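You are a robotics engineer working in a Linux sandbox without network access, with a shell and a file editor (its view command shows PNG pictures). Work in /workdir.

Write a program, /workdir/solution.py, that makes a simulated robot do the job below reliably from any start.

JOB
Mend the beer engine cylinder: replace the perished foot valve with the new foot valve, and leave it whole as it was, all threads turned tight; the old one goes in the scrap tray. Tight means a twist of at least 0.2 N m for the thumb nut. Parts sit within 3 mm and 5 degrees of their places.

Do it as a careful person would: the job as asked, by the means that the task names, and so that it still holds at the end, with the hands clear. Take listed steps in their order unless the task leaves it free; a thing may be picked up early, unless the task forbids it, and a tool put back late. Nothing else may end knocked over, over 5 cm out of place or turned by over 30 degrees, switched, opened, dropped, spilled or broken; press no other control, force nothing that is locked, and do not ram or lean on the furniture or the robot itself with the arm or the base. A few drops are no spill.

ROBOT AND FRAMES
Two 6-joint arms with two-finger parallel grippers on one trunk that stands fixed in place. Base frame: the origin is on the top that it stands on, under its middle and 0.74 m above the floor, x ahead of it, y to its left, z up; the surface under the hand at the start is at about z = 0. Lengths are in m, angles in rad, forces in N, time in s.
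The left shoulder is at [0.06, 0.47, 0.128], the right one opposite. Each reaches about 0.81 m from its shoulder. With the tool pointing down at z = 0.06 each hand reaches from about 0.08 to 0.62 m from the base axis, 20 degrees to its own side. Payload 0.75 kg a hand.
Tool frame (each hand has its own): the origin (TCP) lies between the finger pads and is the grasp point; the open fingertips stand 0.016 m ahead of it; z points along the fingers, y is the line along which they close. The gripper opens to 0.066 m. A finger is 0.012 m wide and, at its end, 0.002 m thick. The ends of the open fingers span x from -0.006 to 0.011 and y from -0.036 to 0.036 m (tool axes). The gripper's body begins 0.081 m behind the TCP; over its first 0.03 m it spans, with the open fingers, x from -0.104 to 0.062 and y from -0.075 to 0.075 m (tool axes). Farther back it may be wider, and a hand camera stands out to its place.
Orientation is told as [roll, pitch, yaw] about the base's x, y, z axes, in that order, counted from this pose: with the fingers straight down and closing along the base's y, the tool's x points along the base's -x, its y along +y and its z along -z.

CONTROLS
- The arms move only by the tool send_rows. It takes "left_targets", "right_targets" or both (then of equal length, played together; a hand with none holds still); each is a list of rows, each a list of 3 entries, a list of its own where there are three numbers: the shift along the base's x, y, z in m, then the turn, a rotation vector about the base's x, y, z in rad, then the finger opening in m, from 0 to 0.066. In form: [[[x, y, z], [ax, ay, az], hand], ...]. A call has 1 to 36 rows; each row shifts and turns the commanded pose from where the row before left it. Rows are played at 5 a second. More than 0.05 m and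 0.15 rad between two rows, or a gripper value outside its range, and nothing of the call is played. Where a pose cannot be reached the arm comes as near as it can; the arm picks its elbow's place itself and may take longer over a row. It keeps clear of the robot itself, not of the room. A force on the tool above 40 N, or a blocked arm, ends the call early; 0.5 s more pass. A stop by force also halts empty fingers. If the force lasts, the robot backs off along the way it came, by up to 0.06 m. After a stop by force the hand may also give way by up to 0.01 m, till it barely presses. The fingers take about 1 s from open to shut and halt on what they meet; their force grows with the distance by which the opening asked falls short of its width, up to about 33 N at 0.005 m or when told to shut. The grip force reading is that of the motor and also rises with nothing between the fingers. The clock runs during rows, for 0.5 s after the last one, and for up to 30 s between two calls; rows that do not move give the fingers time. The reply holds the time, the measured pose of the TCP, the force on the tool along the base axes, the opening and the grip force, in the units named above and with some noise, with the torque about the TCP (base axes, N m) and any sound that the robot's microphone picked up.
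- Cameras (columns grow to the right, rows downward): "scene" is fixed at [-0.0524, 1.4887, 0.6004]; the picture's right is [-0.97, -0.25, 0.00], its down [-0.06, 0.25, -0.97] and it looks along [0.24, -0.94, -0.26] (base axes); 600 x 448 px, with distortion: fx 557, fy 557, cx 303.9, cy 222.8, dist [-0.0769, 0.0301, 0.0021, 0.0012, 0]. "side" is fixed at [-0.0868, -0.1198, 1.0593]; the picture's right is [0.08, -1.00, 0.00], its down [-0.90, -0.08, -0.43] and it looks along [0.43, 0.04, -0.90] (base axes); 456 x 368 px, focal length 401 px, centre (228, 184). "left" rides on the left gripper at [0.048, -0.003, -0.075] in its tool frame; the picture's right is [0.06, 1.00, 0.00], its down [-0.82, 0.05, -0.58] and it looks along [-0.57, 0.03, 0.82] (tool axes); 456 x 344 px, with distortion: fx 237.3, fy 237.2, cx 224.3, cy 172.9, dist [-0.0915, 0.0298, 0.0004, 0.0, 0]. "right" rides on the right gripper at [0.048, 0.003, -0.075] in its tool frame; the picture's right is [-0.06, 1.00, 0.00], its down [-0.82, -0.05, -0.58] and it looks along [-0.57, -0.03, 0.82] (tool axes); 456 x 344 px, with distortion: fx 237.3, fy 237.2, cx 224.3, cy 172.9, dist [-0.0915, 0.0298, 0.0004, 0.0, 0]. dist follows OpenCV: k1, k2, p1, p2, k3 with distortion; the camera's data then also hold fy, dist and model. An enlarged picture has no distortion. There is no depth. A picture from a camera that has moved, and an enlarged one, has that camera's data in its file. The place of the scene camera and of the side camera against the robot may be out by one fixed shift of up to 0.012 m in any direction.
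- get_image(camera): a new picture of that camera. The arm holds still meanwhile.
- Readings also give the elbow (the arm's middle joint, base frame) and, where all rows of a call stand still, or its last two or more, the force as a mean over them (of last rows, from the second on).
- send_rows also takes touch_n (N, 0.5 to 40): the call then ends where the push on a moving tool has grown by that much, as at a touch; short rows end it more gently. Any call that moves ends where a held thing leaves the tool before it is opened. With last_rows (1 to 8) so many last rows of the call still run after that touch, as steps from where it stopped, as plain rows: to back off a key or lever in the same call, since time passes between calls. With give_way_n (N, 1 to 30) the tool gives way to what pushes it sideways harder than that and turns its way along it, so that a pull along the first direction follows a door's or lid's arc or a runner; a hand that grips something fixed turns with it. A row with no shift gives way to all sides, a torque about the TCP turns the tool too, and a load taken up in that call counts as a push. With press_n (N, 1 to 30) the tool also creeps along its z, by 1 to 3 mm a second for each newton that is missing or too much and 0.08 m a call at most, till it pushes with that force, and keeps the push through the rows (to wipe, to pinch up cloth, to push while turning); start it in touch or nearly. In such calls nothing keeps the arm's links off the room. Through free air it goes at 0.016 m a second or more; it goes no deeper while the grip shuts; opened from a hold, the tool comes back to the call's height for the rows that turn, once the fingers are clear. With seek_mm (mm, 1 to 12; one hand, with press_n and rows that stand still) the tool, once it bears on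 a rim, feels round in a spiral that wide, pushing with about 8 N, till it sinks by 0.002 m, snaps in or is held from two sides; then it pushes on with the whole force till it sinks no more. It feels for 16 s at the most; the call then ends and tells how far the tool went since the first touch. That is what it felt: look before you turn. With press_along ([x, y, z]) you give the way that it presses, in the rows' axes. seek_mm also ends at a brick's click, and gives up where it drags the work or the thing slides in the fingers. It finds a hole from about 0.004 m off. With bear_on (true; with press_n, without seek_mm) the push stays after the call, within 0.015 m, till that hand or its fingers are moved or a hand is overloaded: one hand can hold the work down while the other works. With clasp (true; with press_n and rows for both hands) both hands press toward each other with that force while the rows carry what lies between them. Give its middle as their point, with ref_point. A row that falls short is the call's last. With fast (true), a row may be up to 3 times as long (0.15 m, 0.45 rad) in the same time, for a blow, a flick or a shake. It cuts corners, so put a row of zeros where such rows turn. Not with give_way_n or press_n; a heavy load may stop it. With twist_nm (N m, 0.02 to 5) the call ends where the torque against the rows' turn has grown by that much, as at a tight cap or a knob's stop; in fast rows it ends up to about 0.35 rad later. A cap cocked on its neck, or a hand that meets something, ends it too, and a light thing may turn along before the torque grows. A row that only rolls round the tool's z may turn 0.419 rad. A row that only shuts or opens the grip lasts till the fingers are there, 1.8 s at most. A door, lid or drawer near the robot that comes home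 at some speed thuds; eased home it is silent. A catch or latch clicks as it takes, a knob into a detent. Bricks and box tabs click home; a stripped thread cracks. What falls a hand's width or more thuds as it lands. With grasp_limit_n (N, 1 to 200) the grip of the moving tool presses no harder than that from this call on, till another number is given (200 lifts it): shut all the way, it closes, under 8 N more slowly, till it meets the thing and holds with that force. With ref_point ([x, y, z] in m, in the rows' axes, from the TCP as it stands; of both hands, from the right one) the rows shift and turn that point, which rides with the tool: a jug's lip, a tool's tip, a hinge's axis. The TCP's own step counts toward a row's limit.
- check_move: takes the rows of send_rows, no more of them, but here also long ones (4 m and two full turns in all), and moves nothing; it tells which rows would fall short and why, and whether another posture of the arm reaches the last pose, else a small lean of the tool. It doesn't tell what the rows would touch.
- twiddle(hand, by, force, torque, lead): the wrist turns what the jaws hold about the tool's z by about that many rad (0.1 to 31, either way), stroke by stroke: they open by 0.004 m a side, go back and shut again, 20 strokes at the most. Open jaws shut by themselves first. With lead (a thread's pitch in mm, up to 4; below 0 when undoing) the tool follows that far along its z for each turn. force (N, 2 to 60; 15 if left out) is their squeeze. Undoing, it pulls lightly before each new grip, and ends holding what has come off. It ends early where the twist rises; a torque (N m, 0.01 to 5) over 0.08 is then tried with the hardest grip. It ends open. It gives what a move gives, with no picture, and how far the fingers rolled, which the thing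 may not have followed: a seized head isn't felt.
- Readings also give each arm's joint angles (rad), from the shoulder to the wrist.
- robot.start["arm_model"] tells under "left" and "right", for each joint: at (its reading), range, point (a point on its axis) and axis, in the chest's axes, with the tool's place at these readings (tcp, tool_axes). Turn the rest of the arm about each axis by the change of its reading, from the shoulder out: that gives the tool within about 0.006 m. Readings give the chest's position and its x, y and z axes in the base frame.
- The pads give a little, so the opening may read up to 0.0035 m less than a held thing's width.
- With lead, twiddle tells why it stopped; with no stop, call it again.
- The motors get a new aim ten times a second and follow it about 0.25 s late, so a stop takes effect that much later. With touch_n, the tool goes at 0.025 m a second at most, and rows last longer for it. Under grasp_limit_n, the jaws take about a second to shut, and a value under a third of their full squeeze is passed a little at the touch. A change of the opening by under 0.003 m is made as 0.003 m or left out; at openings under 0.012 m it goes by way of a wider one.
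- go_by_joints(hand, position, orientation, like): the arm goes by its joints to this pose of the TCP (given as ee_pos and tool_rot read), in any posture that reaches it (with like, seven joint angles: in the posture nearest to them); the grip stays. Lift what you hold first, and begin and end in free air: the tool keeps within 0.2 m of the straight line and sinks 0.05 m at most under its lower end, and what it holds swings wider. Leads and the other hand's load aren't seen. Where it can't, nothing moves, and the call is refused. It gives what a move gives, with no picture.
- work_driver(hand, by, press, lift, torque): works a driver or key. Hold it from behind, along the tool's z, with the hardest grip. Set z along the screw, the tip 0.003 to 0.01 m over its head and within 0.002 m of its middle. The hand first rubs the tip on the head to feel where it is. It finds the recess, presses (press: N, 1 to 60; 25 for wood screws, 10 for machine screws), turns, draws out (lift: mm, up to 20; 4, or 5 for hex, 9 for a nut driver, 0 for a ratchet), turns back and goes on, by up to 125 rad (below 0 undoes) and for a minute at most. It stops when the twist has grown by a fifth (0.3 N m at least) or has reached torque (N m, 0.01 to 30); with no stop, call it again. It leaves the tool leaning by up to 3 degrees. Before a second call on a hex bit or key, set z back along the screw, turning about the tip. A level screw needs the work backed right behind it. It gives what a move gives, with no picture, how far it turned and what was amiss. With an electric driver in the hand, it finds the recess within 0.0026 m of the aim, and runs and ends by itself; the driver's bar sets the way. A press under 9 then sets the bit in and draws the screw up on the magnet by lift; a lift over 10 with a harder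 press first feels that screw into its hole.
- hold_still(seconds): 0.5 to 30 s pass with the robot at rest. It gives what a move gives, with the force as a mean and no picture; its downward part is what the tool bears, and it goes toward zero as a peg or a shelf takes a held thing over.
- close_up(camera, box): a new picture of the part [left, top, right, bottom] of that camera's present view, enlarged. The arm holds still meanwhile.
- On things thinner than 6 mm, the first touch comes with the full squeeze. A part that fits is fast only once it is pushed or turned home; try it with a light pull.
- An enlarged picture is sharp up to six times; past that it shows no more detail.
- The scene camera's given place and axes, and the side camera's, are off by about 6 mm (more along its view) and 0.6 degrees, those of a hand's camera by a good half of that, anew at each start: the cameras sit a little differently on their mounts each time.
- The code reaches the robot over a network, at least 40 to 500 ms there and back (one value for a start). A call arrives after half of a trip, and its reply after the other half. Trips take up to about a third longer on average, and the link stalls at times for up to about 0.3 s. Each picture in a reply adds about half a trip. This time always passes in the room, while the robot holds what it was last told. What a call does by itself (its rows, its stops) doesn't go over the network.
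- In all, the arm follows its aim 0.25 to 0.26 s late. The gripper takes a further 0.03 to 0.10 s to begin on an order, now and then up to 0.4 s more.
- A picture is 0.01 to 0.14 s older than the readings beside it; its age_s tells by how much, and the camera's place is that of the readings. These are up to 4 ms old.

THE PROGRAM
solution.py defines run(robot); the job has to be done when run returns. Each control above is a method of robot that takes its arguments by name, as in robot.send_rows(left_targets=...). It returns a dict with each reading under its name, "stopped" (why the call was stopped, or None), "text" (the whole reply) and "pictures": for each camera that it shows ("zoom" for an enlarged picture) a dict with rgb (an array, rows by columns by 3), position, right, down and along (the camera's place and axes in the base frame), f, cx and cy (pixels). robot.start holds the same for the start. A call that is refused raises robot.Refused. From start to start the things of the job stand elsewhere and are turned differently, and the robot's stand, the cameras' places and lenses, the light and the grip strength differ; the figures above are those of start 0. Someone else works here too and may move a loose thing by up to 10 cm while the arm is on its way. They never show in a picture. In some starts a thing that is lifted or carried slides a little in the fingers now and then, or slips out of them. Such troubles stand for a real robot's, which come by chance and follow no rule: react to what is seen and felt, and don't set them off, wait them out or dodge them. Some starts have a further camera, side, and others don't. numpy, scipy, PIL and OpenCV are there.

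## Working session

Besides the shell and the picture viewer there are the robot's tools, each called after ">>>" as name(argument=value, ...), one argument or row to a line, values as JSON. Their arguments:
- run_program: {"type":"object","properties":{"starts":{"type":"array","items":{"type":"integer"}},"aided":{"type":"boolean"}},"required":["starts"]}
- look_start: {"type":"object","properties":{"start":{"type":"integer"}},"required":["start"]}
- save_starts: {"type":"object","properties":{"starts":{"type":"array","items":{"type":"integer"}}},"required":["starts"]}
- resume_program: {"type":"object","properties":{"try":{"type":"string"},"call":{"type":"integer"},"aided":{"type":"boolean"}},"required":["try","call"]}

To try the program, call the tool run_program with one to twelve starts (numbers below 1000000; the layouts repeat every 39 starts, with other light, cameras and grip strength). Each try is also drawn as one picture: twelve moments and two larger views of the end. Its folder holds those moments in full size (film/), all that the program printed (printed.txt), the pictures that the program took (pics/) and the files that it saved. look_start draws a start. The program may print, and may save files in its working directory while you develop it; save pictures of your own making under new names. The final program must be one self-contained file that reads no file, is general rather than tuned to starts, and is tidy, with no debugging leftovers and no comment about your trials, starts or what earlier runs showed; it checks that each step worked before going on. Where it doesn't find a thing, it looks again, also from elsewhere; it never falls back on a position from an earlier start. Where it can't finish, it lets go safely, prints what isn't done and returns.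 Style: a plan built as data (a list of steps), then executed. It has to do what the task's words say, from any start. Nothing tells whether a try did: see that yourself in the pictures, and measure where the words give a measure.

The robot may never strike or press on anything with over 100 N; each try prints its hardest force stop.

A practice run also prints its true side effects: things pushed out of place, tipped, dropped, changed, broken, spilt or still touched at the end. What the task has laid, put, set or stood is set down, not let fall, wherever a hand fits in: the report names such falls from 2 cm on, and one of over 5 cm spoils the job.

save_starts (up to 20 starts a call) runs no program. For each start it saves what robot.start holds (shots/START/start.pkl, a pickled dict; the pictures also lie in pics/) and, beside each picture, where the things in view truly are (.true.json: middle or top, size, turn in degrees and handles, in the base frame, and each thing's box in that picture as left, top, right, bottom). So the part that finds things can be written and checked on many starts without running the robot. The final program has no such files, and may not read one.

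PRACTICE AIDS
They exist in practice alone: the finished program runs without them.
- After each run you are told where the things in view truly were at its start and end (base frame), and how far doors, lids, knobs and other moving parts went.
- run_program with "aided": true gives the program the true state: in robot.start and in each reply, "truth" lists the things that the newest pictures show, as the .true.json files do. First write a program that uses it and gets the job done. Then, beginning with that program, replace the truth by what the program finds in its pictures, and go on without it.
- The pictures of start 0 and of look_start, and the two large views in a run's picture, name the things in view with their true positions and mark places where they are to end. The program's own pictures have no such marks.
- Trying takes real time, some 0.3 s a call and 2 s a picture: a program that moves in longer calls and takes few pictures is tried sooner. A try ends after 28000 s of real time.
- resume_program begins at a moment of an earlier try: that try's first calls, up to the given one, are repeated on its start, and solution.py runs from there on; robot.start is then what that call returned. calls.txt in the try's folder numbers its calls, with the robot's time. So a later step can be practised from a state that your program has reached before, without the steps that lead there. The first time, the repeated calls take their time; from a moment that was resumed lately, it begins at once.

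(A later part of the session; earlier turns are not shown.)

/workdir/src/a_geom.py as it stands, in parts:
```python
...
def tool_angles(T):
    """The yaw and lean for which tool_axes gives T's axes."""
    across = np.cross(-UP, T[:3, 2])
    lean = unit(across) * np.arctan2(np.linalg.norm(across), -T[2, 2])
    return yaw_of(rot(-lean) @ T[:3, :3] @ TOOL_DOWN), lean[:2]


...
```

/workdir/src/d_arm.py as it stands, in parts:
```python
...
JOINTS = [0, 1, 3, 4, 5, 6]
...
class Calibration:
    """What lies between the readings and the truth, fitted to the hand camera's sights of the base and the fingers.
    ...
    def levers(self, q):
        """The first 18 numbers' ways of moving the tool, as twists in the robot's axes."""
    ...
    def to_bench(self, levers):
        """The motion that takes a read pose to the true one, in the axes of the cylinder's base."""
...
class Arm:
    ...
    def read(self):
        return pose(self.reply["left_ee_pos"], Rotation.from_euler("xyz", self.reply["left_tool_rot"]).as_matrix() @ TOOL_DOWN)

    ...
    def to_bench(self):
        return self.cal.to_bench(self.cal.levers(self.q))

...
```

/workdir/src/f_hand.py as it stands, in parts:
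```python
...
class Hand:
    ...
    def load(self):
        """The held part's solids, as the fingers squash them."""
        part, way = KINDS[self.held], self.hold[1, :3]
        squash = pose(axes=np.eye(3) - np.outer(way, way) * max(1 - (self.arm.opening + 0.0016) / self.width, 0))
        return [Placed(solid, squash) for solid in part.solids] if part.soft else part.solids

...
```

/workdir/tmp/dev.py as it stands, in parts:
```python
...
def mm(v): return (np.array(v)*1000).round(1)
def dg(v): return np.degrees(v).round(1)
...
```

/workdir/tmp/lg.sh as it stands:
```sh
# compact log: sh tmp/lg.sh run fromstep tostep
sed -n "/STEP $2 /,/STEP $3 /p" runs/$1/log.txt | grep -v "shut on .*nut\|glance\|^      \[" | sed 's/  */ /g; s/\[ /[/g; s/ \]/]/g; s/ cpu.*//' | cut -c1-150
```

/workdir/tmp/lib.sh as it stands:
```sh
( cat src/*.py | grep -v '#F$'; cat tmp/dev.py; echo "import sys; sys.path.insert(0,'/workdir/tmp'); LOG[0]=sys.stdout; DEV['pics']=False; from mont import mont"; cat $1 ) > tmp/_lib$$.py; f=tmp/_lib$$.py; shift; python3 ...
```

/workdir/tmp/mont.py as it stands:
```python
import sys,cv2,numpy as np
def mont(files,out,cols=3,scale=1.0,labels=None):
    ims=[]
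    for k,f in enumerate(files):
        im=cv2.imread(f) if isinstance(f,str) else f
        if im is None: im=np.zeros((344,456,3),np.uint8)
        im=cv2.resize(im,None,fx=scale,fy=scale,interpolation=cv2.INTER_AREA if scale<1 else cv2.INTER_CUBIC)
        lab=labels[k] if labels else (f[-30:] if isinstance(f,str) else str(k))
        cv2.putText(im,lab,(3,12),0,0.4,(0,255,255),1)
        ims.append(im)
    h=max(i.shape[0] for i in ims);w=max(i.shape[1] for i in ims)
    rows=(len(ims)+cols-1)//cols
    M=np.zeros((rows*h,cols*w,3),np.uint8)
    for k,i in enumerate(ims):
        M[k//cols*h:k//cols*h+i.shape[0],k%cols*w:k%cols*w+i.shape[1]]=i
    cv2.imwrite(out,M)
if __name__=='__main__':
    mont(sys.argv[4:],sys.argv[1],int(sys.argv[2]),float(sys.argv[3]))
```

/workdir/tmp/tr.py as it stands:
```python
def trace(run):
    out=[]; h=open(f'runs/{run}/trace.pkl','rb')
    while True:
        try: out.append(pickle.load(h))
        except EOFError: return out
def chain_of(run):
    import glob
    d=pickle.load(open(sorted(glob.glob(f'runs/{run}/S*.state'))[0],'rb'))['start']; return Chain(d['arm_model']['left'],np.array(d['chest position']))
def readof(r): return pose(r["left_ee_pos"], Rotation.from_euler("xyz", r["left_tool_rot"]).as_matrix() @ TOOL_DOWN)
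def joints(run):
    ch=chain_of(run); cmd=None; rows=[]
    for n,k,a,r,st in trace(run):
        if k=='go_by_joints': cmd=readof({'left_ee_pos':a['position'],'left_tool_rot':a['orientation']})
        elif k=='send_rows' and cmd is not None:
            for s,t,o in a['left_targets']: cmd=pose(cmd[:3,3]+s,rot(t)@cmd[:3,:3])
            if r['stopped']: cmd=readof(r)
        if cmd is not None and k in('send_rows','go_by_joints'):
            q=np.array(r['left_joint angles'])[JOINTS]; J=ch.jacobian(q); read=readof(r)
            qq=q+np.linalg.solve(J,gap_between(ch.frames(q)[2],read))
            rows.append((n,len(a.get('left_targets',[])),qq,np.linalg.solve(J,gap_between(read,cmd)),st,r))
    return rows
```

>>> run_program(
  starts=[2,3,4],
)

```text
start 2: the program ran to its end; ended at 727 s after 498 calls; force stops 0; side effects: none; picture: runs/031_start2/film.png
truly, at the start (base frame, m): foot valve middle [0.392, 0.24, 0.017], turned -17.0 degrees; valve cage middle [0.284, 0.203, 0.047], turned -87.0 degrees; steel barrel middle [0.284, 0.203, 0.097], turned -87.0 degrees; piston middle [0.284, 0.203, 0.136], turned -87.0 degrees; top cover middle [0.284, 0.203, 0.165], turned -87.0 degrees; thumb nut middle [0.282, 0.253, 0.172], turned -87.0 degrees; thumb nut middle [0.286, 0.153, 0.172], turned -87.0 degrees; scrap tray top [0.207, 0.06, 0.004], turned 148.0 degrees; tasting glass middle [0.279, -0.603, 0.035], turned 93.0 degrees; tasting glass middle [0.367, -0.599, 0.035], turned 93.0 degrees; tasting glass middle [0.455, -0.595, 0.035], turned 93.0 degrees; leaflet middle [0.556, 0.182, 0.133], turned -88.0 degrees; red miniature middle [0.458, -0.68, 0.053], turned -87.0 degrees; coil spring middle [0.318, -0.196, 0.037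], turned 93.0 degrees; valve spindle middle [0.376, -0.193, 0.043], turned 93.0 degrees; scrap tray middle [0.207, 0.06, 0.013], turned 148.0 degrees
truly, at the end (base frame, m): foot valve middle [0.392, 0.24, 0.017], turned -17.0 degrees; valve cage middle [0.353, 0.345, 0.013], turned -58.0 degrees; steel barrel middle [0.497, 0.519, 0.058], turned -27.0 degrees; piston middle [0.063, 0.136, 0.076], turned -147.0 degrees; top cover middle [0.315, 0.483, 0.016], turned -28.0 degrees; thumb nut middle [0.143, 0.199, 0.007], turned 107.0 degrees; thumb nut middle [0.278, 0.379, 0.007], turned -127.0 degrees; perished foot valve middle [0.21, 0.06, 0.021], turned -99.0 degrees; scrap tray top [0.207, 0.06, 0.004], turned 148.0 degrees; scrap tray middle [0.207, 0.06, 0.013], turned 148.0 degrees; leaflet middle [0.556, 0.182, 0.133], turned -88.0 degrees; tasting glass middle [0.279, -0.603, 0.035], turned 93.0 degrees; tasting glass middle [0.367, -0.599, 0.035], turned 93.0 degrees; tasting glass middle [0.455, -0.595, 0.035], turned 93.0 degrees; sealing ring middle [0.316, -0.138, 0.033], turned 93.0 degrees; red miniature middle [0.458, -0.68, 0.053], turned -87.0 degrees

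start 3: the program ran to its end; ended at 628 s after 512 calls; force stops 0; side effects: none; picture: runs/031_start3/film.png
truly, at the start (base frame, m): foot valve middle [0.226, 0.297, 0.017], turned 22.0 degrees; steel barrel middle [0.295, 0.186, 0.097], turned -84.0 degrees; piston middle [0.295, 0.186, 0.136], turned -84.0 degrees; top cover middle [0.295, 0.186, 0.165], turned -84.0 degrees; thumb nut middle [0.29, 0.236, 0.172], turned -84.0 degrees; thumb nut middle [0.3, 0.136, 0.172], turned -84.0 degrees; scrap tray top [0.375, 0.03, 0.004], turned -129.0 degrees; tasting glass middle [0.342, -0.619, 0.035], turned 96.0 degrees; tasting glass middle [0.43, -0.609, 0.035], turned 96.0 degrees; tasting glass middle [0.517, -0.6, 0.035], turned 96.0 degrees; coil spring middle [0.355, -0.21, 0.037], turned 96.0 degrees; valve spindle middle [0.413, -0.204, 0.043], turned 96.0 degrees; red miniature middle [0.525, -0.684, 0.053], turned -84.0 degrees; leaflet middle [0.591, 0.177, 0.133], turned -87.0 degrees; sealing ring middle [0.349, -0.152, 0.033], turned 96.0 degrees
truly, at the end (base frame, m): foot valve middle [0.226, 0.297, 0.017], turned 22.0 degrees; valve cage middle [0.401, 0.275, 0.013], turned -69.0 degrees; steel barrel middle [0.353, 0.5, 0.058], turned -24.0 degrees; piston middle [0.067, 0.116, 0.076], turned -68.0 degrees; top cover middle [0.295, 0.406, 0.016], turned -54.0 degrees; thumb nut middle [0.161, 0.119, 0.007], turned 122.0 degrees; thumb nut middle [0.187, 0.055, 0.007], turned -145.0 degrees; perished foot valve middle [0.389, 0.06, 0.018], turned 17.0 degrees; scrap tray top [0.375, 0.03, 0.004], turned -129.0 degrees; scrap tray middle [0.375, 0.03, 0.013], turned -129.0 degrees; leaflet middle [0.591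, 0.177, 0.133], turned -87.0 degrees; tasting glass middle [0.342, -0.619, 0.035], turned 96.0 degrees; tasting glass middle [0.43, -0.609, 0.035], turned 96.0 degrees; sealing ring middle [0.349, -0.152, 0.033], turned 96.0 degrees; tasting glass middle [0.517, -0.6, 0.035], turned 96.0 degrees; measure badge middle [0.407, -0.148, 0.022], turned -84.0 degrees

start 4: the program ran to its end; ended at 652 s after 503 calls; force stops 0; side effects: none; picture: runs/031_start4/film.png
truly, at the start (base frame, m): foot valve middle [0.332, 0.313, 0.017], turned -177.0 degrees; valve cage middle [0.291, 0.185, 0.047], turned -94.0 degrees; steel barrel middle [0.291, 0.185, 0.097], turned -94.0 degrees; piston middle [0.291, 0.185, 0.136], turned -94.0 degrees; top cover middle [0.291, 0.185, 0.165], turned -94.0 degrees; thumb nut middle [0.294, 0.235, 0.172], turned -94.0 degrees; thumb nut middle [0.288, 0.135, 0.172], turned -94.0 degrees; scrap tray top [0.221, 0.005, 0.004], turned 112.0 degrees; tasting glass middle [0.286, -0.621, 0.035], turned 86.0 degrees; tasting glass middle [0.374, -0.627, 0.035], turned 86.0 degrees; tasting glass middle [0.199, -0.615, 0.035], turned 86.0 degrees; red miniature middle [0.368, -0.712, 0.053], turned -94.0 degrees; leaflet middle [0.575, -0.354, 0.133], turned -94.0 degrees; valve spindle middle [0.34, -0.219, 0.043], turned 86.0 degrees; coil spring middle [0.282, -0.215, 0.037], turned 86.0 degrees; blue miniature middle [0.363, -0.777, 0.053], turned -94.0 degrees
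truly, at the end (base frame, m): foot valve middle [0.332, 0.313, 0.017], turned -177.0 degrees; valve cage middle [0.185, 0.265, 0.013], turned -93.0 degrees; steel barrel middle [0.406, 0.483, 0.058], turned -34.0 degrees; piston middle [0.036, 0.17, 0.076], turned -124.0 degrees; top cover middle [0.307, 0.438, 0.016], turned -49.0 degrees; thumb nut middle [0.153, 0.195, 0.007], turned 135.0 degrees; thumb nut middle [0.147, 0.127, 0.007], turned 138.0 degrees; perished foot valve middle [0.22, 0.005, 0.021], turned -42.0 degrees; scrap tray top [0.221, 0.004, 0.004], turned 112.0 degrees; scrap tray middle [0.221, 0.004, 0.013], turned 112.0 degrees; leaflet middle [0.593, 0.176, 0.133], turned -98.0 degrees; tasting glass middle [0.286, -0.621, 0.035], turned 86.0 degrees; tasting glass middle [0.374, -0.627, 0.035], turned 86.0 degrees; tasting glass middle [0.199, -0.615, 0.035], turned 86.0 degrees; red miniature middle [0.368, -0.712, 0.053], turned -94.0 degrees; sealing ring middle [0.286, -0.157, 0.033], turned 86.0 degrees
```

```bash
cd /workdir; for s in 2 3 4; do echo == $s; grep "PROBE\|TROUBLE" runs/031_start$s/log.txt | grep -v mid | sed 's/PROBE //; s/  */ /g; s/\[ /[/g; s/ \]/]/g' | cut -c1-150; done
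```

```text
== 2
yaw -49 in L [33.1 32.9 -119.3] R [-42. -32.9 -115.3] F [-1. -0. -1.] M [-0.03 0.03 -0.02]
(1, 0, 0) 2 L [29.6 32.5 -122.8] R [-45.9 -33. -119.] F [-8. -0. -0.] M [0.03 0.6 0.17]
(-1, 0, 0) 6 L [40.9 34.3 -115.4] R [-34.8 -31. -112.4] F [16. 1. -5.] M [0.39 -1.35 0.21]
(0, 1, 0) 13 L [33.9 7.3 -118.] R [-41.4 -58.4 -114.4] F [-2. -1. 1.] M [0.03 0.03 -0.03]
(0, -1, 0) 12 L [32.8 51.2 -118.6] R [-41. -16.3 -116.] F [4. 6. -2.] M [0.56 -0.41 -0.14]
yaw -54 in L [34.6 29. -119.4] R [-46.3 -29.6 -114.4] F [0. -1. -1.] M [-0.02 0.05 -0.03]
(1, 0, 0) 3 L [30.2 29.2 -123.9] R [-50.9 -29.1 -119.5] F [-10. 1. 1.] M [0.14 0.74 0.19]
(-1, 0, 0) 7 L [45.6 28.7 -121.9] R [-35.3 -30.1 -118.7] F [7. -0. -3.] M [0.06 -0.62 0.12]
(0, 1, 0) 13 L [35.2 5.8 -120.1] R [-46. -52.3 -115.3] F [1. -1. 1.] M [0. 0.03 -0.04]
(0, -1, 0) 10 L [33.7 44.5 -120.] R [-45.5 -16.3 -115.1] F [4. 4. -1.] M [0.49 -0.35 -0.14]
yaw -44 in L [32.2 36.5 -117.9] R [-37.2 -35.5 -115.6] F [-0. -0. -2.] M [-0.02 0.02 0.02]
(1, 0, 0) 3 L [29.1 35.9 -121.1] R [-40.3 -36.1 -118.6] F [-12. -1. -0.] M [-0.16 0.99 0.28]
(-1, 0, 0) 4 L [35.5 36.4 -120.3] R [-33.9 -35.5 -119.2] F [11. 3. -4.] M [0.42 -1.1 0.16]
(0, 1, 0) 13 L [35.4 9.7 -117.7] R [-34. -62.2 -115.2] F [0. -0. 0.] M [-0.01 0.02 -0.01]
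(0, -1, 0) 13 L [29.4 56.6 -118.] R [-38.5 -16.8 -116.1] F [4. 3. -0.] M [0.22 -0.23 -0.02]
== 3
yaw -49 in L [34. 32.2 -119.8] R [-41.1 -33.7 -116.8] F [-1. -0. 1.] M [-0.01 -0.02 -0.03]
(1, 0, 0) 5 L [29.2 31.3 -116.1] R [-45.9 -34.5 -110.5] F [-16. -1. 4.] M [-0.04 1.17 0.25]
(-1, 0, 0) 6 L [40.6 33.4 -114.5] R [-34.9 -32. -111.] F [10. 1. -2.] M [0.15 -0.8 0.09]
(0, 1, 0) 13 L [35.4 5.4 -120.6] R [-39.6 -60.7 -117.1] F [1. -1. -0.] M [-0.05 0.03 -0.04]
(0, -1, 0) 13 L [31.7 50.5 -116.5] R [-42.3 -16.8 -114.4] F [4. 4. -1.] M [0.41 -0.3 -0.08]
yaw -54 in L [34.7 28.7 -119.1] R [-45.4 -31. -114.6] F [0. 0. -1.] M [-0.02 0.04 -0.01]
(1, 0, 0) 3 L [29.4 28.8 -124.6] R [-50.8 -30.8 -120.6] F [-11. -1. 2.] M [-0.03 0.79 0.16]
(-1, 0, 0) 6 L [44.3 28.9 -122.2] R [-36.5 -29.7 -117.8] F [9. 1. -3.] M [0.07 -0.73 0.13]
(0, 1, 0) 13 L [35.5 6.2 -120.5] R [-45.5 -52.1 -114.9] F [2. -0. 0.] M [-0.01 0.06 -0.03]
(0, -1, 0) 13 L [31.6 45. -122.6] R [-47. -16.6 -118.5] F [-2. 5. 0.] M [0.53 -0.17 -0.21]
yaw -44 in L [32. 36.3 -119.] R [-37.1 -36. -116.3] F [0. -0. -1.] M [-0.01 0.04 -0.03]
(1, 0, 0) 3 L [28.8 35.7 -122.4] R [-40.7 -36.1 -119.5] F [-13. -0. -1.] M [0.03 1.08 0.3]
(-1, 0, 0) 3 L [35.5 34.1 -114.8] R [-34. -37.8 -111.4] F [11. 2. -3.] M [0.28 -0.94 0.15]
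(0, 1, 0) 13 L [34.6 8.5 -117.3] R [-35.6 -62.6 -114.1] F [-3. -1. 1.] M [-0.06 0.02 -0.03]
(0, -1, 0) 12 L [31. 55.6 -117.4] R [-38. -16.8 -117.7] F [6. 5. -1.] M [0.52 -0.42 -0.12]
== 4
yaw -49 in L [34.3 32.5 -119.1] R [-41.3 -32.9 -116.] F [0. -1. -1.] M [0.04 0.03 -0.05]
(1, 0, 0) 3 L [29.9 32.7 -123.8] R [-46.2 -32.1 -121.4] F [-13. 1. 2.] M [0.1 0.83 0.15]
(-1, 0, 0) 6 L [41.1 32.5 -117.9] R [-34.7 -32.6 -115.] F [13. -0. -4.] M [0.19 -1.16 0.26]
(0, 1, 0) 13 L [34.4 6.8 -115.6] R [-41.1 -58.7 -111.7] F [2. 0. 0.] M [0.03 -0.03 0.03]
(0, -1, 0) 13 L [31.9 51.4 -118.6] R [-41.6 -16.4 -115.7] F [2. 3. -2.] M [0.45 -0.28 -0.1]
yaw -54 in L [33.9 29.4 -119.6] R [-46.5 -29.7 -114.5] F [-0. 0. -1.] M [0.02 0.07 0.03]
(1, 0, 0) 3 L [29.7 29.8 -124.4] R [-51. -29. -119.9] F [-12. 1. 1.] M [0.17 0.8 0.17]
(-1, 0, 0) 6 L [45.9 28. -116.8] R [-35.2 -30.4 -114.1] F [16. -1. -5.] M [0.14 -1.5 0.33]
(0, 1, 0) 13 L [33.6 4.5 -119.8] R [-47. -54.5 -115.2] F [4. -4. -0.] M [-0.16 -0.07 -0.07]
(0, -1, 0) 11 L [34.7 45.4 -120.4] R [-43.9 -16.2 -116.] F [1. 4. -0.] M [0.57 -0.34 -0.13]
yaw -44 in L [31.6 37. -119.7] R [-37.8 -35. -117.] F [-1. -0. -1.] M [0.03 0.06 -0.05]
(1, 0, 0) 2 L [28.7 36.8 -122.9] R [-41.3 -34.6 -120.4] F [-10. -1. 0.] M [0. 0.84 0.21]
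(-1, 0, 0) 1 L [35.3 36.5 -117.5] R [-34. -35.7 -115.6] F [10. 2. -3.] M [0.32 -0.89 0.17]
(0, 1, 0) 9 L [31.9 23. -119.] R [-38.5 -48. -116.1] F [-6. -4. -0.] M [-0.4 0.46 -0.]
(0, -1, 0) 8 L [33.1 46.4 -116.9] R [-36.1 -25.6 -114.9] F [6. 3. -2.] M [0.37 -0.71 0.05]
```

```bash
cd /workdir && for s in 3 13 19 2 11 4; do echo == $s; for side in left right; do grep -a "${side}_nut\] " runs/030_start$s/log.txt | sed 's/.*\[\([0-9]*\)_.*share \([0-9.]*\) .* at \[\(.*\)\] tilt \([0-9.]*\).*/\1 \2 \3 \4/' | awk '$5>100{printf "%s:%s(%s) ",$1,$5,$2}'; echo; done; done; sh tmp/lg.sh 030_start4 15 17 | head -50
```

```text
== 3
025:165.3(0.61) 093:170.1(0.62) 095:166.2(0.64) 097:165.7(0.64) 099:165.(0.64) 111:165.(0.64) 113:165.1(0.66) 
030:164.7(0.60) 105:169.2(0.58) 107:166.3(0.59) 109:165.3(0.57) 110:165.2(0.57) 112:164.8(0.60) 
== 13
021:165.2(0.64) 022:170.9(0.66) 025:171.1(0.64) 026:170.4(0.66) 029:170.8(0.65) 110:169.9(0.67) 112:165.6(0.58) 114:164.8(0.66) 128:164.3(0.61) 130:164.4(0.62) 
040:165.(0.61) 120:169.1(0.58) 122:167.5(0.59) 124:167.(0.59) 126:166.1(0.61) 127:166.1(0.60) 129:164.1(0.56) 
== 19
034:165.(0.63) 106:169.5(0.61) 108:166.2(0.63) 110:164.9(0.69) 120:164.3(0.61) 122:164.5(0.60) 
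039:164.8(0.56) 116:169.(0.56) 118:165.2(0.57) 119:165.5(0.58) 121:164.6(0.57) 
== 2
037:165.2(0.67) 123:170.(0.62) 125:165.4(0.65) 127:164.8(0.68) 129:163.9(0.65) 137:164.4(0.65) 139:164.3(0.65) 
042:165.2(0.61) 135:169.3(0.58) 136:169.8(0.57) 138:168.(0.59) 
== 11
040:164.7(0.60) 110:169.8(0.63) 112:163.6(0.64) 114:163.2(0.60) 116:163.1(0.61) 118:162.6(0.61) 
045:164.4(0.52) 
== 4
035:164.6(0.56) 121:169.9(0.64) 123:165.5(0.64) 125:164.2(0.61) 127:163.5(0.59) 129:162.7(0.59) 
041:164.9(0.57) 135:172.3(0.53) 136:172.6(0.51) 137:172.6(0.55) 138:170.9(0.22) 139:178.8(0.21) 
STEP 15 run the right nut down t=905 call 699
 choose room 0.028 yaw -14.4 lean [0. -0.] at [80.3 189.9 20.6]
 choose room 0.028 yaw -14.4 lean [0. -0.] at [80.3 189.9 20.6]
 [130_right_nut] share 0.60 n 271 d [0.3 0.1 -0.8] [0.5 0.6 -0.] at [80.5 190.1 -1.2] tilt 0.8 yaw 75.6
 grip at t=916 off [-0.5 0.1 1.4] [0.4 0.4 -0.] F [1.0, 0.3, -1.4] Tz 0.02 o 41.8 q5 0.02
 [131_held] share 0.59 n 227 d [0.9 0.1 -0.5] [0.3 1.1 0.] at [0.3 0. 21.9] tilt 179.1 yaw 90.0
 [132_held] share 0.61 n 229 d [0.1 -0.1 -0.1] [0.1 0.1 -0.] at [0.4 -0. 21.8] tilt 179.0 yaw 90.0
 [133_sight] share 0.78 n 206 d [0.2 0.6 -0.] [0.1 -0. 0.1] 
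 gate 0.177 try 0 t=932 off [-0.3 -0.2 -0.7] [-0.4 -0. 0.2] F [0.6, -0.5, -0.3] Tz -0.01 o 24.1 q5 2.79
 in? t=933 off [0.2 -1.2 -1.8] [-0.5 -0.3 -0.2] F [0.5, -2.5, 0.8] Tz 0.04 o 24.1 q5 2.79
 in? t=934 off [-0.4 0.2 -3.6] [-0.2 -0. -0.] F [-0.2, -0.7, -0.1] Tz -0.03 o 24.1 q5 2.79
 in? t=935 off [-0.4 0.3 -4.3] [-0.2 -0.2 -0.] F [0.0, -0.1, 0.9] Tz -0.02 o 24.1 q5 2.79
 gate 0.177 try 1 t=938 off [0.4 -0. -0.3] [0.1 0.1 0.1] F [-0.8, 1.3, -1.4] Tz -0.04 o 24.1 q5 2.79
 in? t=939 off [1.9 -2. -0.3] [-0.4 -0.4 0.2] F [2.2, -1.6, 0.7] Tz -0.03 o 24.1 q5 2.79
 in? t=940 off [-0.2 0. -4.2] [-0.2 0.1 -0.] F [2.3, -3.1, 2.2] Tz 0.05 o 24.1 q5 2.79
 in? t=941 off [-0.3 0.5 -6.2] [-0.2 -0. -0.] F [0.0, -0.6, 0.8] Tz -0.03 o 24.1 q5 2.79
 lowered t=942 off [-0.3 0.5 2.7] [-0.2 -0. -0.] F [-1.0, 1.7, 6.4] Tz -0.05 o 24.1 q5 2.79
 bears t=943 off [-0.3 0.4 2.6] [-0.2 -0. -0.] F [-0.9, 2.4, 9.4] Tz -0.04 o 24.1 q5 2.79
 [134_cover] share 0.78 n 289 d [-0.5 0.6 -0.3] [0.3 0.5 -0.] at [0.3 -0.7 151.] tilt 6.0 yaw 0.6
 [135_right_nut] share 0.53 n 239 d [-2.1 1.1 0.2] [-0.9 -0.1 -0.1] at [0. -49.4 172.3] tilt 1.4 yaw -122.5
 gap 0.4 []
STEP 16 turn the right nut snug t=957 call 743
 [136_right_nut] share 0.51 n 271 d [-0.1 0.1 0.3] [-0.2 0.3 -0.] at [-0.1 -49.3 172.6] tilt 1.3 yaw -122.5
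 stroke 3.6 t=975 off [-0.3 -0.5 1.8] [-0.8 -0.2 0.] F [0.6, -2.3, -0.9] Tz 0.03 o 22.7 q5 -1.80
 stroke 3.6 t=989 off [-0.6 -0.7 -0.8] [0.3 0.1 0.] F [-0.5, -0.1, -0.7] Tz 0.01 o 24.8 q5 -1.80
 stroke 3.6 t=1005 off [0.2 0.2 0.3] [0.3 0.3 -0.] F [1.7, -1.4, 0.1] Tz 0.03 o 22.7 q5 -1.80
 stroke 3.6 t=1020 off [-0.2 -0.7 0.3] [0.6 0. -0.] F [0.7, -2.6, 5.2] Tz 0.03 o 24.6 q5 -1.79
 stroke 3.6 t=1034 off [0.6 0.5 0.2] [0.7 0. -0.] F [1.6, -0.6, 0.9] Tz 0.04 o 22.9 q5 -1.80
 stroke 3.6 t=1048 off [-0.3 -0.5 0.8] [0.8 -0.1 0.] F [1.5, -3.0, -0.7] Tz 0.03 o 24.6 q5 -1.79
TROUBLE the right nut does not come tight t 1049.2 call 778 at [-1. -49.3 191.5] ['tighten:1700']
 [137_right_nut] share 0.55 n 247 d [-0.2 -0.2 3.4] [0.3 0.6 -0.] at [-0.3 -49.5 172.6] tilt 0.6 yaw -122.5
 stroke 3.6 t=1070 off [-0.5 -0.3 -1.3] [-0.7 -0.5 0.] F [1.3, -3.9, 0.5] Tz 0.09 o 22.7 q5 -1.82
 stroke 3.6 t=1087 off [-0. -1.5 1.5] [-0.1 -0.6 0.] F [-1.4, 1.7, 2.3] Tz 0.03 o 24.6 q5 -1.81
 SOUND heard: thud
TROUBLE the fingers did not get the right nut t 1093.3 call 801 at [0.8 -49.6 192.8] ['tighten:1699', '<genexpr>:1699', 'stroke:1665', 'shut:1167']
 [138_right_nut] share 0.22 n 258 d [-0.1 -0.2 -0.6] [0.1 0.3 -0.] at [-0.5 -49.7 170.9] tilt 0.4 yaw -122.5
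 find right nut
 [139_right_nut] share 0.21 n 188 d [3.8 11.6 1.8] [0.1 -0.4 -0.1] at [3.8 -38.4 178.8] tilt 0.4 yaw -0.1
 [140_right_nut] share 0.00 n 0 d [0. 0. 0.] [0. 0. 0.] at [-0.3 -49.5 0.] tilt 0.0 yaw -0.0
 [141_right_nut] share 0.73 n 100 d [0.2 -3.3 -7.6] [0.8 0.1 -0.] at [-53.2 -102.8 -7.6] tilt 0.8 yaw -0.0
 STOP stopped in row 15 (left hand): the force on the tool passed its limit at 50 N (the readings are from after the stop); the commanded pose is now 
TROUBLE the arm was stopped (stopped in row 15 (left hand): the force on the tool passed its limit at 50 N (the readings are from after the stop); the
 [143_right_nut] share 0.71 n 118 d [-0.6 0.6 -1.] [0.7 0. 0.] at [-53.8 -102.1 -8.6] tilt 1.5 yaw -0.0
 STOP stopped in row 10 (left hand): the force on the tool passed its limit at 53 N (the readings are from after the stop); the commanded pose is now 
TROUBLE the arm was stopped (stopped in row 10 (left hand): the force on the tool passed its limit at 53 N (the readings are from after the stop); the
```

```bash
cd /workdir && grep -a -A4 "left the tool" runs/0*/log.txt | grep -a "TROUBLE\|DROPPED" | sed 's/runs.//; s/.log.txt//; s/the arm was stopped (stopped in//; s/(left hand).*one)//; s/  */ /g' | cut -c1-200; grep -a "SOUND" runs/03*/log.txt | cut -c1-100; cat runs/030_start0/printed.txt | head -8; ls runs/030_start0 | grep -v "^[0-9]"
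```

```text
027_start1:TROUBLE row 3 t 990.0 call 746 at [ 0.4 49.9 219.7] ['recover:1661', 'rise:1104', 'plumb:888', 'go:876', 'rows:815']
030_start0:TROUBLE row 9 t 501.2 call 327 at [-46.6 -28.3 239. ] ['scrap:1542', 'confirm:1338', 'find:1331', 'sweep:1310', 'stand_off:1209', 'reach:1155', 'go:876', 'rows:815']
030_start0- DROPPED old valve [-43.4 -33.1 200.5]
030_start13:TROUBLE row 3 t 151.8 call 85 at [ 0.9 48.4 232.1] ['unscrew:1641', 'put_by:1498', 'set_down:1473', 'travel:1159', 'reach:1151', 'rise:1114', 'plumb:888', 'go:876', 'rows:815']
030_start13- DROPPED left nut [ 0.8 48.5 212.3]
030_start13:TROUBLE row 6 t 178.0 call 100 at [ 10.6 62.8 194.2] ['unscrew:1632', 'roll:914', 'rows:815']
030_start13- DROPPED left nut [ 10.8 62.8 174.2]
030_start4:TROUBLE row 3 t 638.7 call 488 at [135.3 310.4 183.8] ['seat:1581', 'fetch:1522', 'take:1465', 'rise:1114', 'plumb:888', 'go:876', 'rows:815']
030_start4- DROPPED piston [131.8 311.2 46.8]
runs/030_start0/log.txt:   SOUND heard: thud
runs/030_start4/log.txt:   SOUND heard: thud
Trouble while trying to put the perished valve in the scrap tray: the arm was stopped (stopped in row 9 (left hand): the held thing left the tool; the commanded pose is now the measured one)
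Trouble while trying to put the perished valve in the scrap tray: the hand has no room at the old valve
Trouble while trying to put the perished valve in the scrap tray: the hand has no room at the old valve
Trouble while trying to put the perished valve in the scrap tray: the hand has no room at the old valve
Not done: put the perished valve in the scrap tray; fit the new valve; put back the valve cage; put back the barrel; put back the piston; put back the cover; run the left nut down; run the right nut down; turn the right nut snug; tighten the left nut; tighten the right nut; make sure that the left nut is still tight; take the hand clear
S01.state
S02.state
S03.state
S04.state
S05.state
S06.state
S07.state
S08.state
calls.txt
film
film.png
log.txt
pics
printed.txt
solution.py
trace.pkl
```

```bash
cd /workdir && grep -a "_held\]" runs/03*/log.txt | sed 's/runs.//; s/.log.txt//; s/  */ /g; s/\[ /[/g' | python3 -c "
import sys,re
for l in sys.stdin:
    m=re.search(r'd \[(.*?)\] \[(.*?)\]',l); a=[float(x) for x in m[1].split()]; b=[float(x) for x in m[2].split()]
    if max(map(abs,a))>2.2 or max(map(abs,b[:2]))>2.5: print(l[:130].strip())
"; sh tmp/lg.sh 030_start13 2 3 | head -40
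```

```text
030_start11: [073_held] share 0.58 n 211 d [-2.5 0.5 -0.6] [-0.7 -3.1 1.2] at [0.1 0.3 38.2] tilt 178.9 yaw 132.2
030_start13: [030_held] share 0.59 n 193 d [-2.5 0.2 -0.2] [-0.2 0.5 0. ] at [-2. -0. 20.5] tilt 178.1 yaw -22.4
030_start2: [061_held] share 0.69 n 205 d [-3.1 1.7 0.3] [-0.9 -1. 0. ] at [-0.4 1.6 112.1] tilt 178.8 yaw 89.9
030_start3: [051_held] share 0.62 n 543 d [-3.6 0.2 0. ] [-0.3 -8.1 -0.1] at [0.3 0.2 32.7] tilt 176.3 yaw 130.6
030_start4: [053_held] share 0.74 n 200 d [-0.2 0.5 2.5] [-0.2 0.2 0. ] at [2.7 -0. 141. ] tilt 179.4 yaw 89.8
030_start4: [064_held] share 0.69 n 523 d [-5.2 0.2 0.1] [-0.3 -12.7 -0.2] at [-1. 0.5 32. ] tilt 171.9 yaw 130.5
031_start2: [065_held] share 0.69 n 206 d [-2.6 0.9 0.7] [-0.5 -0.9 0. ] at [-0.8 0.8 112.8] tilt 178.9 yaw 90.3
STEP 2 take off the left nut t=52 call 30
 [020_sight] share 0.70 n 525 d [0.2 0.4 0.1] [0.1 0. 0.] 
 [021_left_nut] share 0.64 n 257 d [-0. -0. 0.2] [-0.2 -0.2 0.] at [-0. 50. 165.2] tilt 0.3 yaw 0.0
 stroke t=71 off [0.8 -0.1 2.7] [0.1 -0.3 -0.] F [-0.3, 0.1, -0.5] Tz -0.07 o 22.6 q5 2.81
 stroke t=85 off [0.5 -0. 1.5] [-0.4 0.1 0.] F [-0.5, 0.8, -2.7] Tz -0.08 o 22.6 q5 2.80
 stroke t=99 off [1.5 -0.9 1.8] [-0.6 -0.2 0.] F [0.4, -0.4, -4.6] Tz -0.04 o 22.6 q5 2.80
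 stroke t=112 off [0.4 0.9 0.4] [-0.4 -0.2 -0.] F [1.2, -3.6, -0.9] Tz -0.07 o 22.6 q5 2.81
 stroke t=125 off [0.8 0.1 1.3] [0.6 0.1 -0.] F [-0.5, 1.3, 0.2] Tz -0.07 o 22.6 q5 2.81
 stroke t=135 off [0.9 -0.9 1.9] [0.8 0.3 0.] F [1.6, 0.0, -9.3] Tz -0.05 o 22.6 q5 2.79
 stroke t=150 off [0.2 -0.5 2.5] [0.2 0.6 -0.] F [0.4, 1.0, -1.4] Tz -0.06 o 22.6 q5 2.79
 choose room 0.028 yaw -22.3 lean [-0.4 -0.2] at [-132.3 -147.8 19.9]
 STOP stopped in row 3 (left hand): the held thing left the tool; the commanded pose is now the measured one
TROUBLE the arm was stopped (stopped in row 3 (left hand): the held thing left the tool; the commanded pose is now the measured one) t 151.8 call 85 a
 DROPPED left nut [0.8 48.5 212.3]
 find left nut
 [022_left_nut] share 0.66 n 177 d [0.3 0.3 -6.1] [1.3 -0.4 -0.] at [0.3 50.3 170.9] tilt 1.3 yaw -0.0
 [024_sight] share 0.70 n 314 d [-0.1 -0.3 0.4] [0. -0. 0.] 
 [025_left_nut] share 0.64 n 276 d [-0.3 -0.4 0.2] [-1.3 0.2 -0.] at [0.1 50. 171.1] tilt 0.2 yaw -0.0
 STOP stopped in row 6 (left hand): the held thing left the tool; the commanded pose is now the measured one
TROUBLE the arm was stopped (stopped in row 6 (left hand): the held thing left the tool; the commanded pose is now the measured one) t 178.0 call 100 
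 DROPPED left nut [10.8 62.8 174.2]
 find left nut
 [026_left_nut] share 0.66 n 175 d [-0.1 -0.6 -0.6] [0.7 0.3 0.] at [-0.1 49.4 170.4] tilt 0.7 yaw 0.0
 [028_sight] share 0.68 n 358 d [-0.2 -0.1 0.6] [-0.1 -0.1 -0.] 
 [029_left_nut] share 0.65 n 268 d [0.5 0.8 0.4] [-0.1 -1. -0.] at [0.4 50.2 170.8] tilt 0.9 yaw -0.0
 stroke t=204 off [0.2 -0.2 5.8] [-0.1 1. 0.] F [-1.4, 1.7, -2.7] Tz -0.02 o 24.2 q5 2.79
 choose room 0.028 yaw -7.4 lean [1. -1.3] at [-120. -136.2 20.7]
 [030_held] share 0.59 n 193 d [-2.5 0.2 -0.2] [-0.2 0.5 0.] at [-2. -0. 20.5] tilt 178.1 yaw -22.4
 lowered t=215 off [0.3 -0.4 0.5] [0. -0. -0.1] F [0.0, 3.8, -0.1] Tz -0.02 o 22.6 q5 1.18
 lowered t=216 off [0.8 -0.5 -0.4] [0. -0. -0.1] F [-0.6, 4.6, 0.6] Tz -0.01 o 22.6 q5 1.18
 bears t=217 off [0.7 -1.4 -0.5] [-0.2 -0.1 0.] F [-0.3, 3.7, 3.0] Tz -0.01 o 22.6 q5 1.18
 [031_left_nut] share 0.55 n 284 d [-1.1 0.1 0.3] [1.3 0.4 0.] at [-120.4 -137.3 -0.2] tilt 1.2 yaw -165.0
STEP 3 take off the right nut t=220 call 128
```

```bash
cd /workdir && cat > tmp/t26.py <<'E'
exec(open('tmp/tr.py').read())
import glob
run,a,b=sys.argv[1],int(sys.argv[2]),int(sys.argv[3])
S=[pickle.load(open(f,'rb')) for f in sorted(glob.glob(f'runs/{run}/S*.state'))]
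d=([s for s in S if s['calls']<=a] or S)[-1]; c=Calibration(chain_of(run)); c.__dict__.update(d['cal'])
for n,k,A,r,st in trace(run):
    if not a<=n<=b: continue
    q=np.array(r['left_joint angles'])[JOINTS]; E=c.to_bench(c.levers(q)); T=E@readof(r); y,l=tool_angles(T)
    print(n,f"{r['time']:.1f}",'/'.join(x[:6] for x in st[-3:-1]),len(A.get('left_targets',[])),mm(T[:3,3]),dg(y),dg(l),'o',mm(r['left_opening']),'g',r['left_grasp_force'],'F',np.round(r['left_ft_force']),'Tz',r['left_wrist_torque'][2],f'q5 {q[5]:.2f}','STOP' if r['stopped'] else '')
E
cat > tmp/tc.sh <<'E'
sh tmp/lib.sh tmp/t26.py "$@" | sed 's/  */ /g; s/\[ /[/g; s/ \]/]/g'
E
sh tmp/tc.sh 030_start13 76 101; sh tmp/tc.sh 030_start0 296 328;  sh tmp/lg.sh 030_start0 8 9 | head -24; sh tmp/tc.sh 030_start4 485 489
```

```text
76 136.5 let_go/grip 2 [0.7 49. 195.5] 117.9 [1. 0.6] o 33.8 g 0.1 F [-0. 2. -2.] Tz -0.05 q5 2.81 
77 140.1 wind/roll 14 [0.5 48.8 196.1] 157.5 [0.9 0.6] o 33.8 g 0.1 F [-1. 1. -2.] Tz 0.04 q5 -2.79 
78 141.1 settle/go 1 [0.9 50.2 195.2] 156.9 [-0.4 -0.6] o 33.8 g 0.1 F [3. -3. 2.] Tz 0.02 q5 -2.81 
79 142.1 settle/go 1 [-1.5 50.6 193.4] 157.3 [-0.4 -0.] o 33.8 g 0.0 F [0. -0. 2.] Tz -0.05 q5 -2.80 
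80 143.1 settle/go 1 [-0.6 50.8 190.8] 157.3 [0.2 0.3] o 33.8 g 0.0 F [-1. 2. -1.] Tz -0.04 q5 -2.80 
81 144.2 settle/trim 1 [1.6 50.3 190.6] 158.1 [0.1 -0.3] o 33.8 g 0.0 F [-3. 2. -2.] Tz -0.02 q5 -2.78 
82 145.2 settle/trim 1 [-0.1 49.6 190.4] 157.6 [0.1 0.1] o 33.8 g 0.0 F [-3. 2. -2.] Tz 0.06 q5 -2.79 
83 146.6 shut/grip 2 [0.7 50.6 190.4] 157.7 [0.2 -0.] o 22.9 g 32.8 F [-1. 3. -0.] Tz 0.01 q5 -2.79 
84 150.3 unscre/roll 14 [0.7 49.4 194.] 117.2 [0.3 0.6] o 22.6 g 32.5 F [0. 1. -1.] Tz -0.06 q5 2.79 
85 151.8 plumb/go 3 [1.2 48.4 232.1] 118.1 [-0.2 0.4] o 0.0 g 26.3 F [-0. 0. -1.] Tz -0.01 q5 2.80 STOP
86 153.1 free_h/grip 2 [1.3 48.4 232.2] 118.1 [-0.2 0.3] o 0.0 g 25.9 F [1. 0. 1.] Tz 0.0 q5 2.80 
87 154.3 let_go/grip 2 [1.3 48.4 232.2] 118.1 [-0.2 0.3] o 0.0 g 25.7 F [1. -0. -1.] Tz -0.03 q5 2.80 
88 160.4 reach/go 26 [-56.3 100. 286.4] -40.3 [-4.5 -4.9] o 66.0 g 0.0 F [2. -2. 2.] Tz 0.02 q5 0.04 
90 163.8 reach/go 8 [-153.6 -71.2 192.5] -73.3 [-6.1 -1.9] o 66.0 g 0.1 F [-0. 4. -1.] Tz 0.05 q5 0.02 
92 166.7 reach/go 7 [-3.2 49.4 236.2] -41.3 [0. 0.2] o 34.1 g 0.1 F [-3. 3. -2.] Tz -0.05 q5 0.03 
93 167.7 unscre/over_r 0 [-2.9 49.2 234.3] -41.3 [0.4 0.6] o 34.1 g 0.0 F [1. 0. 2.] Tz 0.02 q5 0.03 
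96 171.4 wind/roll 7 [-3.2 50.9 232.3] 157.2 [0.6 0.6] o 34.1 g 0.0 F [-0. -0. 1.] Tz 0.06 q5 -2.79 
97 173.2 settle/go 5 [-3.4 51.2 189.2] 156.2 [0.4 0.7] o 34.1 g 0.1 F [1. -1. 1.] Tz 0.01 q5 -2.81 
98 174.2 settle/go 1 [0.1 50.6 191.2] 157.1 [-0. 0.1] o 34.1 g 0.0 F [-2. 2. -2.] Tz 0.0 q5 -2.80 
99 175.7 shut/grip 2 [0.7 50.5 191.2] 157.2 [-0.2 -0.2] o 24.2 g 33.1 F [-4. 2. 1.] Tz -0.02 q5 -2.80 
100 178.0 unscre/roll 14 [10.6 62.7 194.3] -77.9 [1.2 -0.5] o 0.0 g 25.4 F [-0. -1. 0.] Tz 0.04 q5 -0.65 STOP
101 179.2 free_h/grip 2 [10.6 62.7 194.3] -78.0 [1.2 -0.5] o 0.0 g 26.0 F [0. -1. -0.] Tz 0.02 q5 -0.65 
300 447.3 reach/go 20 [134. -52.5 205.1] 83.0 [2.6 1.] o 9.5 g 33.4 F [-4. 5. -3.] Tz -0.05 q5 2.23 
306 461.2 reach/go 20 [-13.2 72.6 234.9] -36.5 [0.8 2.8] o 9.5 g 33.2 F [2. -2. 1.] Tz 0.04 q5 0.14 
307 465.8 reach/go 20 [181. 1.7 205.4] -156.9 [0.4 2.6] o 9.5 g 33.1 F [-3. 3. -2.] Tz 0.04 q5 -2.09 
313 476.7 reach/go 10 [13.7 111.5 122.2] -97.6 [1.9 -0.2] o 9.5 g 33.1 F [2. -2. -0.] Tz -0.03 q5 -1.03 
314 479.6 reach/go 11 [135.2 -3.3 214.4] -37.5 [6.6 5.2] o 9.5 g 32.8 F [-5. 4. -2.] Tz -0.07 q5 0.05 
320 490.4 reach/go 9 [61.8 230.1 248.8] -10.9 [-2.7 -13.7] o 9.5 g 32.9 F [2. -0. 1.] Tz 0.02 q5 0.06 
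325 498.0 reach/go 9 [-180.5 156.3 246.6] -60.3 [-13.3 -7.5] o 9.5 g 33.3 F [1. 0. 2.] Tz -0.03 q5 0.04 
327 501.2 reach/go 9 [-46.6 -28.2 238.8] -56.9 [-10.8 -7.3] o 0.0 g 22.4 F [0. -0. 0.] Tz -0.04 q5 0.05 STOP
328 502.1 free_h/grip 2 [-46.6 -28.2 238.8] -56.9 [-10.8 -7.3] o 0.0 g 22.3 F [1. -0. 0.] Tz -0.05 q5 0.05 
STEP 8 put the perished valve in the scrap tray t=379 call 261
 choose room 0.028 yaw -49.0 lean [-3.4 -3.] at [0.5 -0.6 58.1]
 choose room 0.028 yaw -49.0 lean [-3.4 -3.] at [0.5 -0.6 58.1]
 [048_sight] share 0.76 n 405 d [-0.1 -0.2 -0.2] [-0. -0.1 0.] 
 [049_old_valve] share 0.82 n 249 d [-0.3 0.2 0.1] [0. -0. 0.] at [-0.3 0.2 18.1] tilt 0.0 yaw 0.0
 grip at t=388 off [-0.1 0.6 -1.] [0.1 0.1 -0.1] F [0.9, -0.4, 0.9] Tz 0.03 o 31.5 q5 0.05
 shut on old valve: 9.5
 [050_tray] share 0.26 n 373 d [-8.7 -9.2 -0.] [-0. -0. 2.3] at [130.3 -19.8 -0.] tilt 0.0 yaw 53.2
 find tray
 [051_tray] share 0.42 n 187 d [-1. -24.5 0.] [0. 0. -7.] at [138. -35.2 0.] tilt 0.0 yaw 143.0
 [052_tray] share 0.41 n 242 d [-17.9 -8.4 0.] [-0. -0. -6.5] at [119.1 -60. 0.] tilt 0.0 yaw 143.5
 [053_tray] share 0.36 n 107 d [12.9 -25.7 0.] [0. -0. -6.5] at [182.1 -53.7 0.] tilt 0.0 yaw 53.5
 [054_tray] share 0.26 n 257 d [35.5 0.4 -0.] [0. 0. 3.6] at [111.6 -30.6 -0.] tilt 0.0 yaw 63.6
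 [056_tray] share 0.26 n 313 d [-11.3 -12.2 -0.] [-0. -0. -3.6] at [127.7 -22.8 -0.] tilt 0.0 yaw 56.4
 [057_tray] share 0.22 n 212 d [5.7 12.5 0.] [-0. -0. 0.4] at [65.2 -48.1 0.] tilt 0.0 yaw 0.4
 [058_tray] share 0.38 n 326 d [-14.1 -1.6 -0.] [-0. -0. 5.2] at [116.9 -41.2 -0.] tilt 0.0 yaw 50.2
 [059_tray] share 0.34 n 86 d [-30.2 -0.4 -0.] [-0. -0. 5.9] at [16. -23.4 -0.] tilt 0.0 yaw 140.9
 [061_tray] share 0.35 n 241 d [-13.6 -16.6 0.] [0. -0. -3.4] at [125.4 -27.3 0.] tilt 0.0 yaw 56.6
 [062_tray] share 0.39 n 260 d [0.5 15.6 0.] [-0. -0. -3.4] at [119.5 -39. 0.] tilt 0.0 yaw 56.6
 [063_tray] share 0.34 n 251 d [32.9 15.4 -0.] [-0. 0. 8.6] at [112.1 -16.7 -0.] tilt 0.0 yaw 143.6
 [064_tray] share 0.39 n 50 d [-10. -9.7 0.] [0. -0. -8.6] at [27.5 -48.2 0.] tilt 0.0 yaw 66.4
 [066_tray] share 0.44 n 292 d [-16.6 -19.6 0.] [-0. -0. -6.] at [122.4 -30.3 0.] tilt 0.0 yaw 54.0
 [067_tray] share 0.51 n 335 d [-29.4 9.3 -0.] [-0. 0. -5.7] at [119.5 -35.1 -0.] tilt 0.0 yaw 54.3
 [068_tray] share 0.36 n 264 d [3.6 -6.2 0.] [-0. -0. -6.4] at [95.4 -42.8 0.] tilt 0.0 yaw 143.6
485 634.8 settle/go 1 [135.3 311. 136.5] -30.0 [0.1 0.3] o 27.9 g 0.1 F [0. -0. 1.] Tz -0.06 q5 -0.61 
486 636.2 shut/grip 2 [135.1 310.6 135.6] -29.8 [0.3 0.4] o 9.0 g 33.0 F [0. 1. 1.] Tz -0.05 q5 -0.60 
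487 637.4 take/go 3 [132.9 310.1 142.] -29.8 [0.2 1.5] o 9.0 g 33.0 F [-1. 0. -3.] Tz -0.05 q5 -0.60 
488 638.7 plumb/go 3 [135.3 310.4 183.8] -29.8 [0.2 1.6] o 0.0 g 25.7 F [-0. -1. -2.] Tz 0.01 q5 -0.60 STOP
489 639.7 free_h/grip 2 [136.2 310.3 183.8] -29.8 [0.2 1.3] o 0.0 g 25.6 F [1. -0. 1.] Tz -0.06 q5 -0.60 
```

```bash
cd /workdir && grep -a "_tray\]" runs/03*/log.txt | sed 's/runs.//; s/.log.txt//; s/  */ /g; s/\[ /[/g; s/ d \[.*\] at/ at/' | grep -v "030_start0: .0[56]" | awk '{print $1,$2,$4,$6,$8,$9,$NF}' | tr '\n' ';' | cut -c1-3000; ls runs/030_start0/*tray.jpg | head -3; python3 tmp/mont.py tmp/m.png 3 1 $(ls runs/030_start0/*tray.jpg | head -2) runs/030_start0/067_tray.jpg $(ls runs/030_start3/*tray.jpg | head -3); python3 - <<'E'
import json,glob
S=set()
for f in glob.glob('shots/*/pics/*.true.json'):
    d=json.load(open(f)); d=d if isinstance(d,list) else d.get('things',d)
    for t in d:
        if 'tray' in t['name']: S.add((t['name'],str(t.get('size'))))
print(S)
E
```

```text
030_start0: [007_tray] 0.42 180 [111.7 -46.9 53.4;030_start0: [008_tray] 0.42 147 [193.8 -68.2 53.5;030_start0: [009_tray] 0.50 221 [116.4 -40.5 53.4;030_start0: [012_tray] 0.62 65 [139. -10.6 50.9;030_start0: [071_tray] 0.31 209 [168.4 0.1 88.3;030_start0: [072_tray] 0.45 296 [117. -38.4 56.2;030_start0: [073_tray] 0.27 304 [91.1 -69. 90.1;030_start0: [074_tray] 0.38 271 [117.6 -36.2 49.5;030_start0: [076_tray] 0.34 244 [122.7 -33.1 47.9;030_start0: [077_tray] 0.38 266 [115.5 -37.8 56.3;030_start0: [078_tray] 0.47 105 [80.8 -59.3 143.4;030_start0: [079_tray] 0.34 285 [112.9 -17.1 141.8;030_start0: [081_tray] 0.40 289 [122.5 -33.1 56.0;030_start0: [082_tray] 0.47 302 [118.1 -39.2 56.1;030_start0: [083_tray] 0.26 178 [44.9 -11.3 57.4;030_start0: [084_tray] 0.42 107 [184.9 -72.3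 53.4;030_start0: [086_tray] 0.29 135 [90.9 -52.4 143.5;030_start0: [087_tray] 0.50 202 [115.8 -39.4 53.4;030_start0: [088_tray] 0.42 196 [117.8 -38.6 56.1;030_start0: [094_tray] 0.28 319 [136.2 -37.6 144.9;030_start0: [095_tray] 0.30 296 [115.1 -33.3 61.3;030_start0: [096_tray] 0.43 333 [116.5 -38.8 55.1;030_start0: [097_tray] 0.27 267 [96.9 -34.9 0.3;030_start0: [099_tray] 0.37 329 [118.3 -36.9 56.2;030_start0: [100_tray] 0.24 343 [93.7 -43.9 146.5;030_start0: [101_tray] 0.25 224 [81.4 -87.7 55.0;030_start0: [102_tray] 0.51 382 [115.8 -39.1 54.6;030_start0: [104_tray] 0.33 352 [123.1 -31.3 50.0;030_start0: [105_tray] 0.43 381 [117.9 -38.3 51.3;030_start0: [106_tray] 0.28 134 [20.3 -10.8 87.8;030_start0: [107_tray] 0.54 387 [117.1 -38.7 53.6;030_start11: [008_tray] 0.48 159 [159.8 -112.2 99.4;030_start11: [009_tray] 0.27 174 [178.8 -95.7 5.3;030_start11: [010_tray] 0.36 137 [158.6 -112.4 97.2;030_start11: [013_tray] 0.39 156 [158.2 -111.5 97.4;030_start11: [014_tray] 0.47 170 [155.7 -113.7 101.1;030_start11: [015_tray] 0.33 142 [191.1 -124. 8.4;030_start11: [017_tray] 0.56 241 [158.3 -112.9 99.3;030_start11: [072_tray] 0.49 289 [158.5 -112.8 99.8;030_start11: [074_tray] 0.48 371 [159.2 -113.4 99.1;030_start13: [007_tray] 0.25 39 [231.5 -154. 150.9;030_start13: [008_tray] 0.32 52 [160.3 -180.4 151.6;030_start13: [009_tray] 0.18 68 [207.9 -129.9 89.8;030_start13: [012_tray] 0.64 260 [116.1 -170.6 66.9;030_start13: [072_tray] 0.62 316 [116. -172.3 67.1;030_start13: [074_tray] 0.59 422 [116. -172.1 67.1;030_start19: [007_tray] 0.36 208 [249.5 484.9 36.9;030_start19: [008_tray] 0.28 283 [174.1 426.7 89.9;030_start19: [009_tray] 0.36 166 [102.5 426.7 90.0;030_start19: [012_tray] 0.22 169 [151. 448.8 43.9;030_start19: [013_tray] 0.28 178 [116.9 413. 0.4;030_start19: [014_tray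] 0.29 216 [98.5 451.9 26.7;030_start19: [016_tray] 0.45 371 [-16.1 -166.5 9.8;030_start19: [017_tray] 0.44 372 [-16.7 -165.9 11.3;030_start19: [018_tray] 0.45 336 [-3.7 -149.9 102.5;030_start19: [020_tray] 0.41 326 [-17.2 -164.3 11.1;030_start19: [021_tray] 0.41 300 [-18.9 -163.8 12.8;030_start19: [022_tray] 0.38 275 [13.1 -158.4 12.8;030_start19: [024_tray] 0.46 24 [-41.4 -185.9 105.4;030_start19: [025_tray]
runs/030_start0/007_tray.jpg
runs/030_start0/008_tray.jpg
runs/030_start0/009_tray.jpg
{('scrap tray', '[0.11, 0.08, 0.026]'), ('scrap tray', '[0.104, 0.074]')}
```

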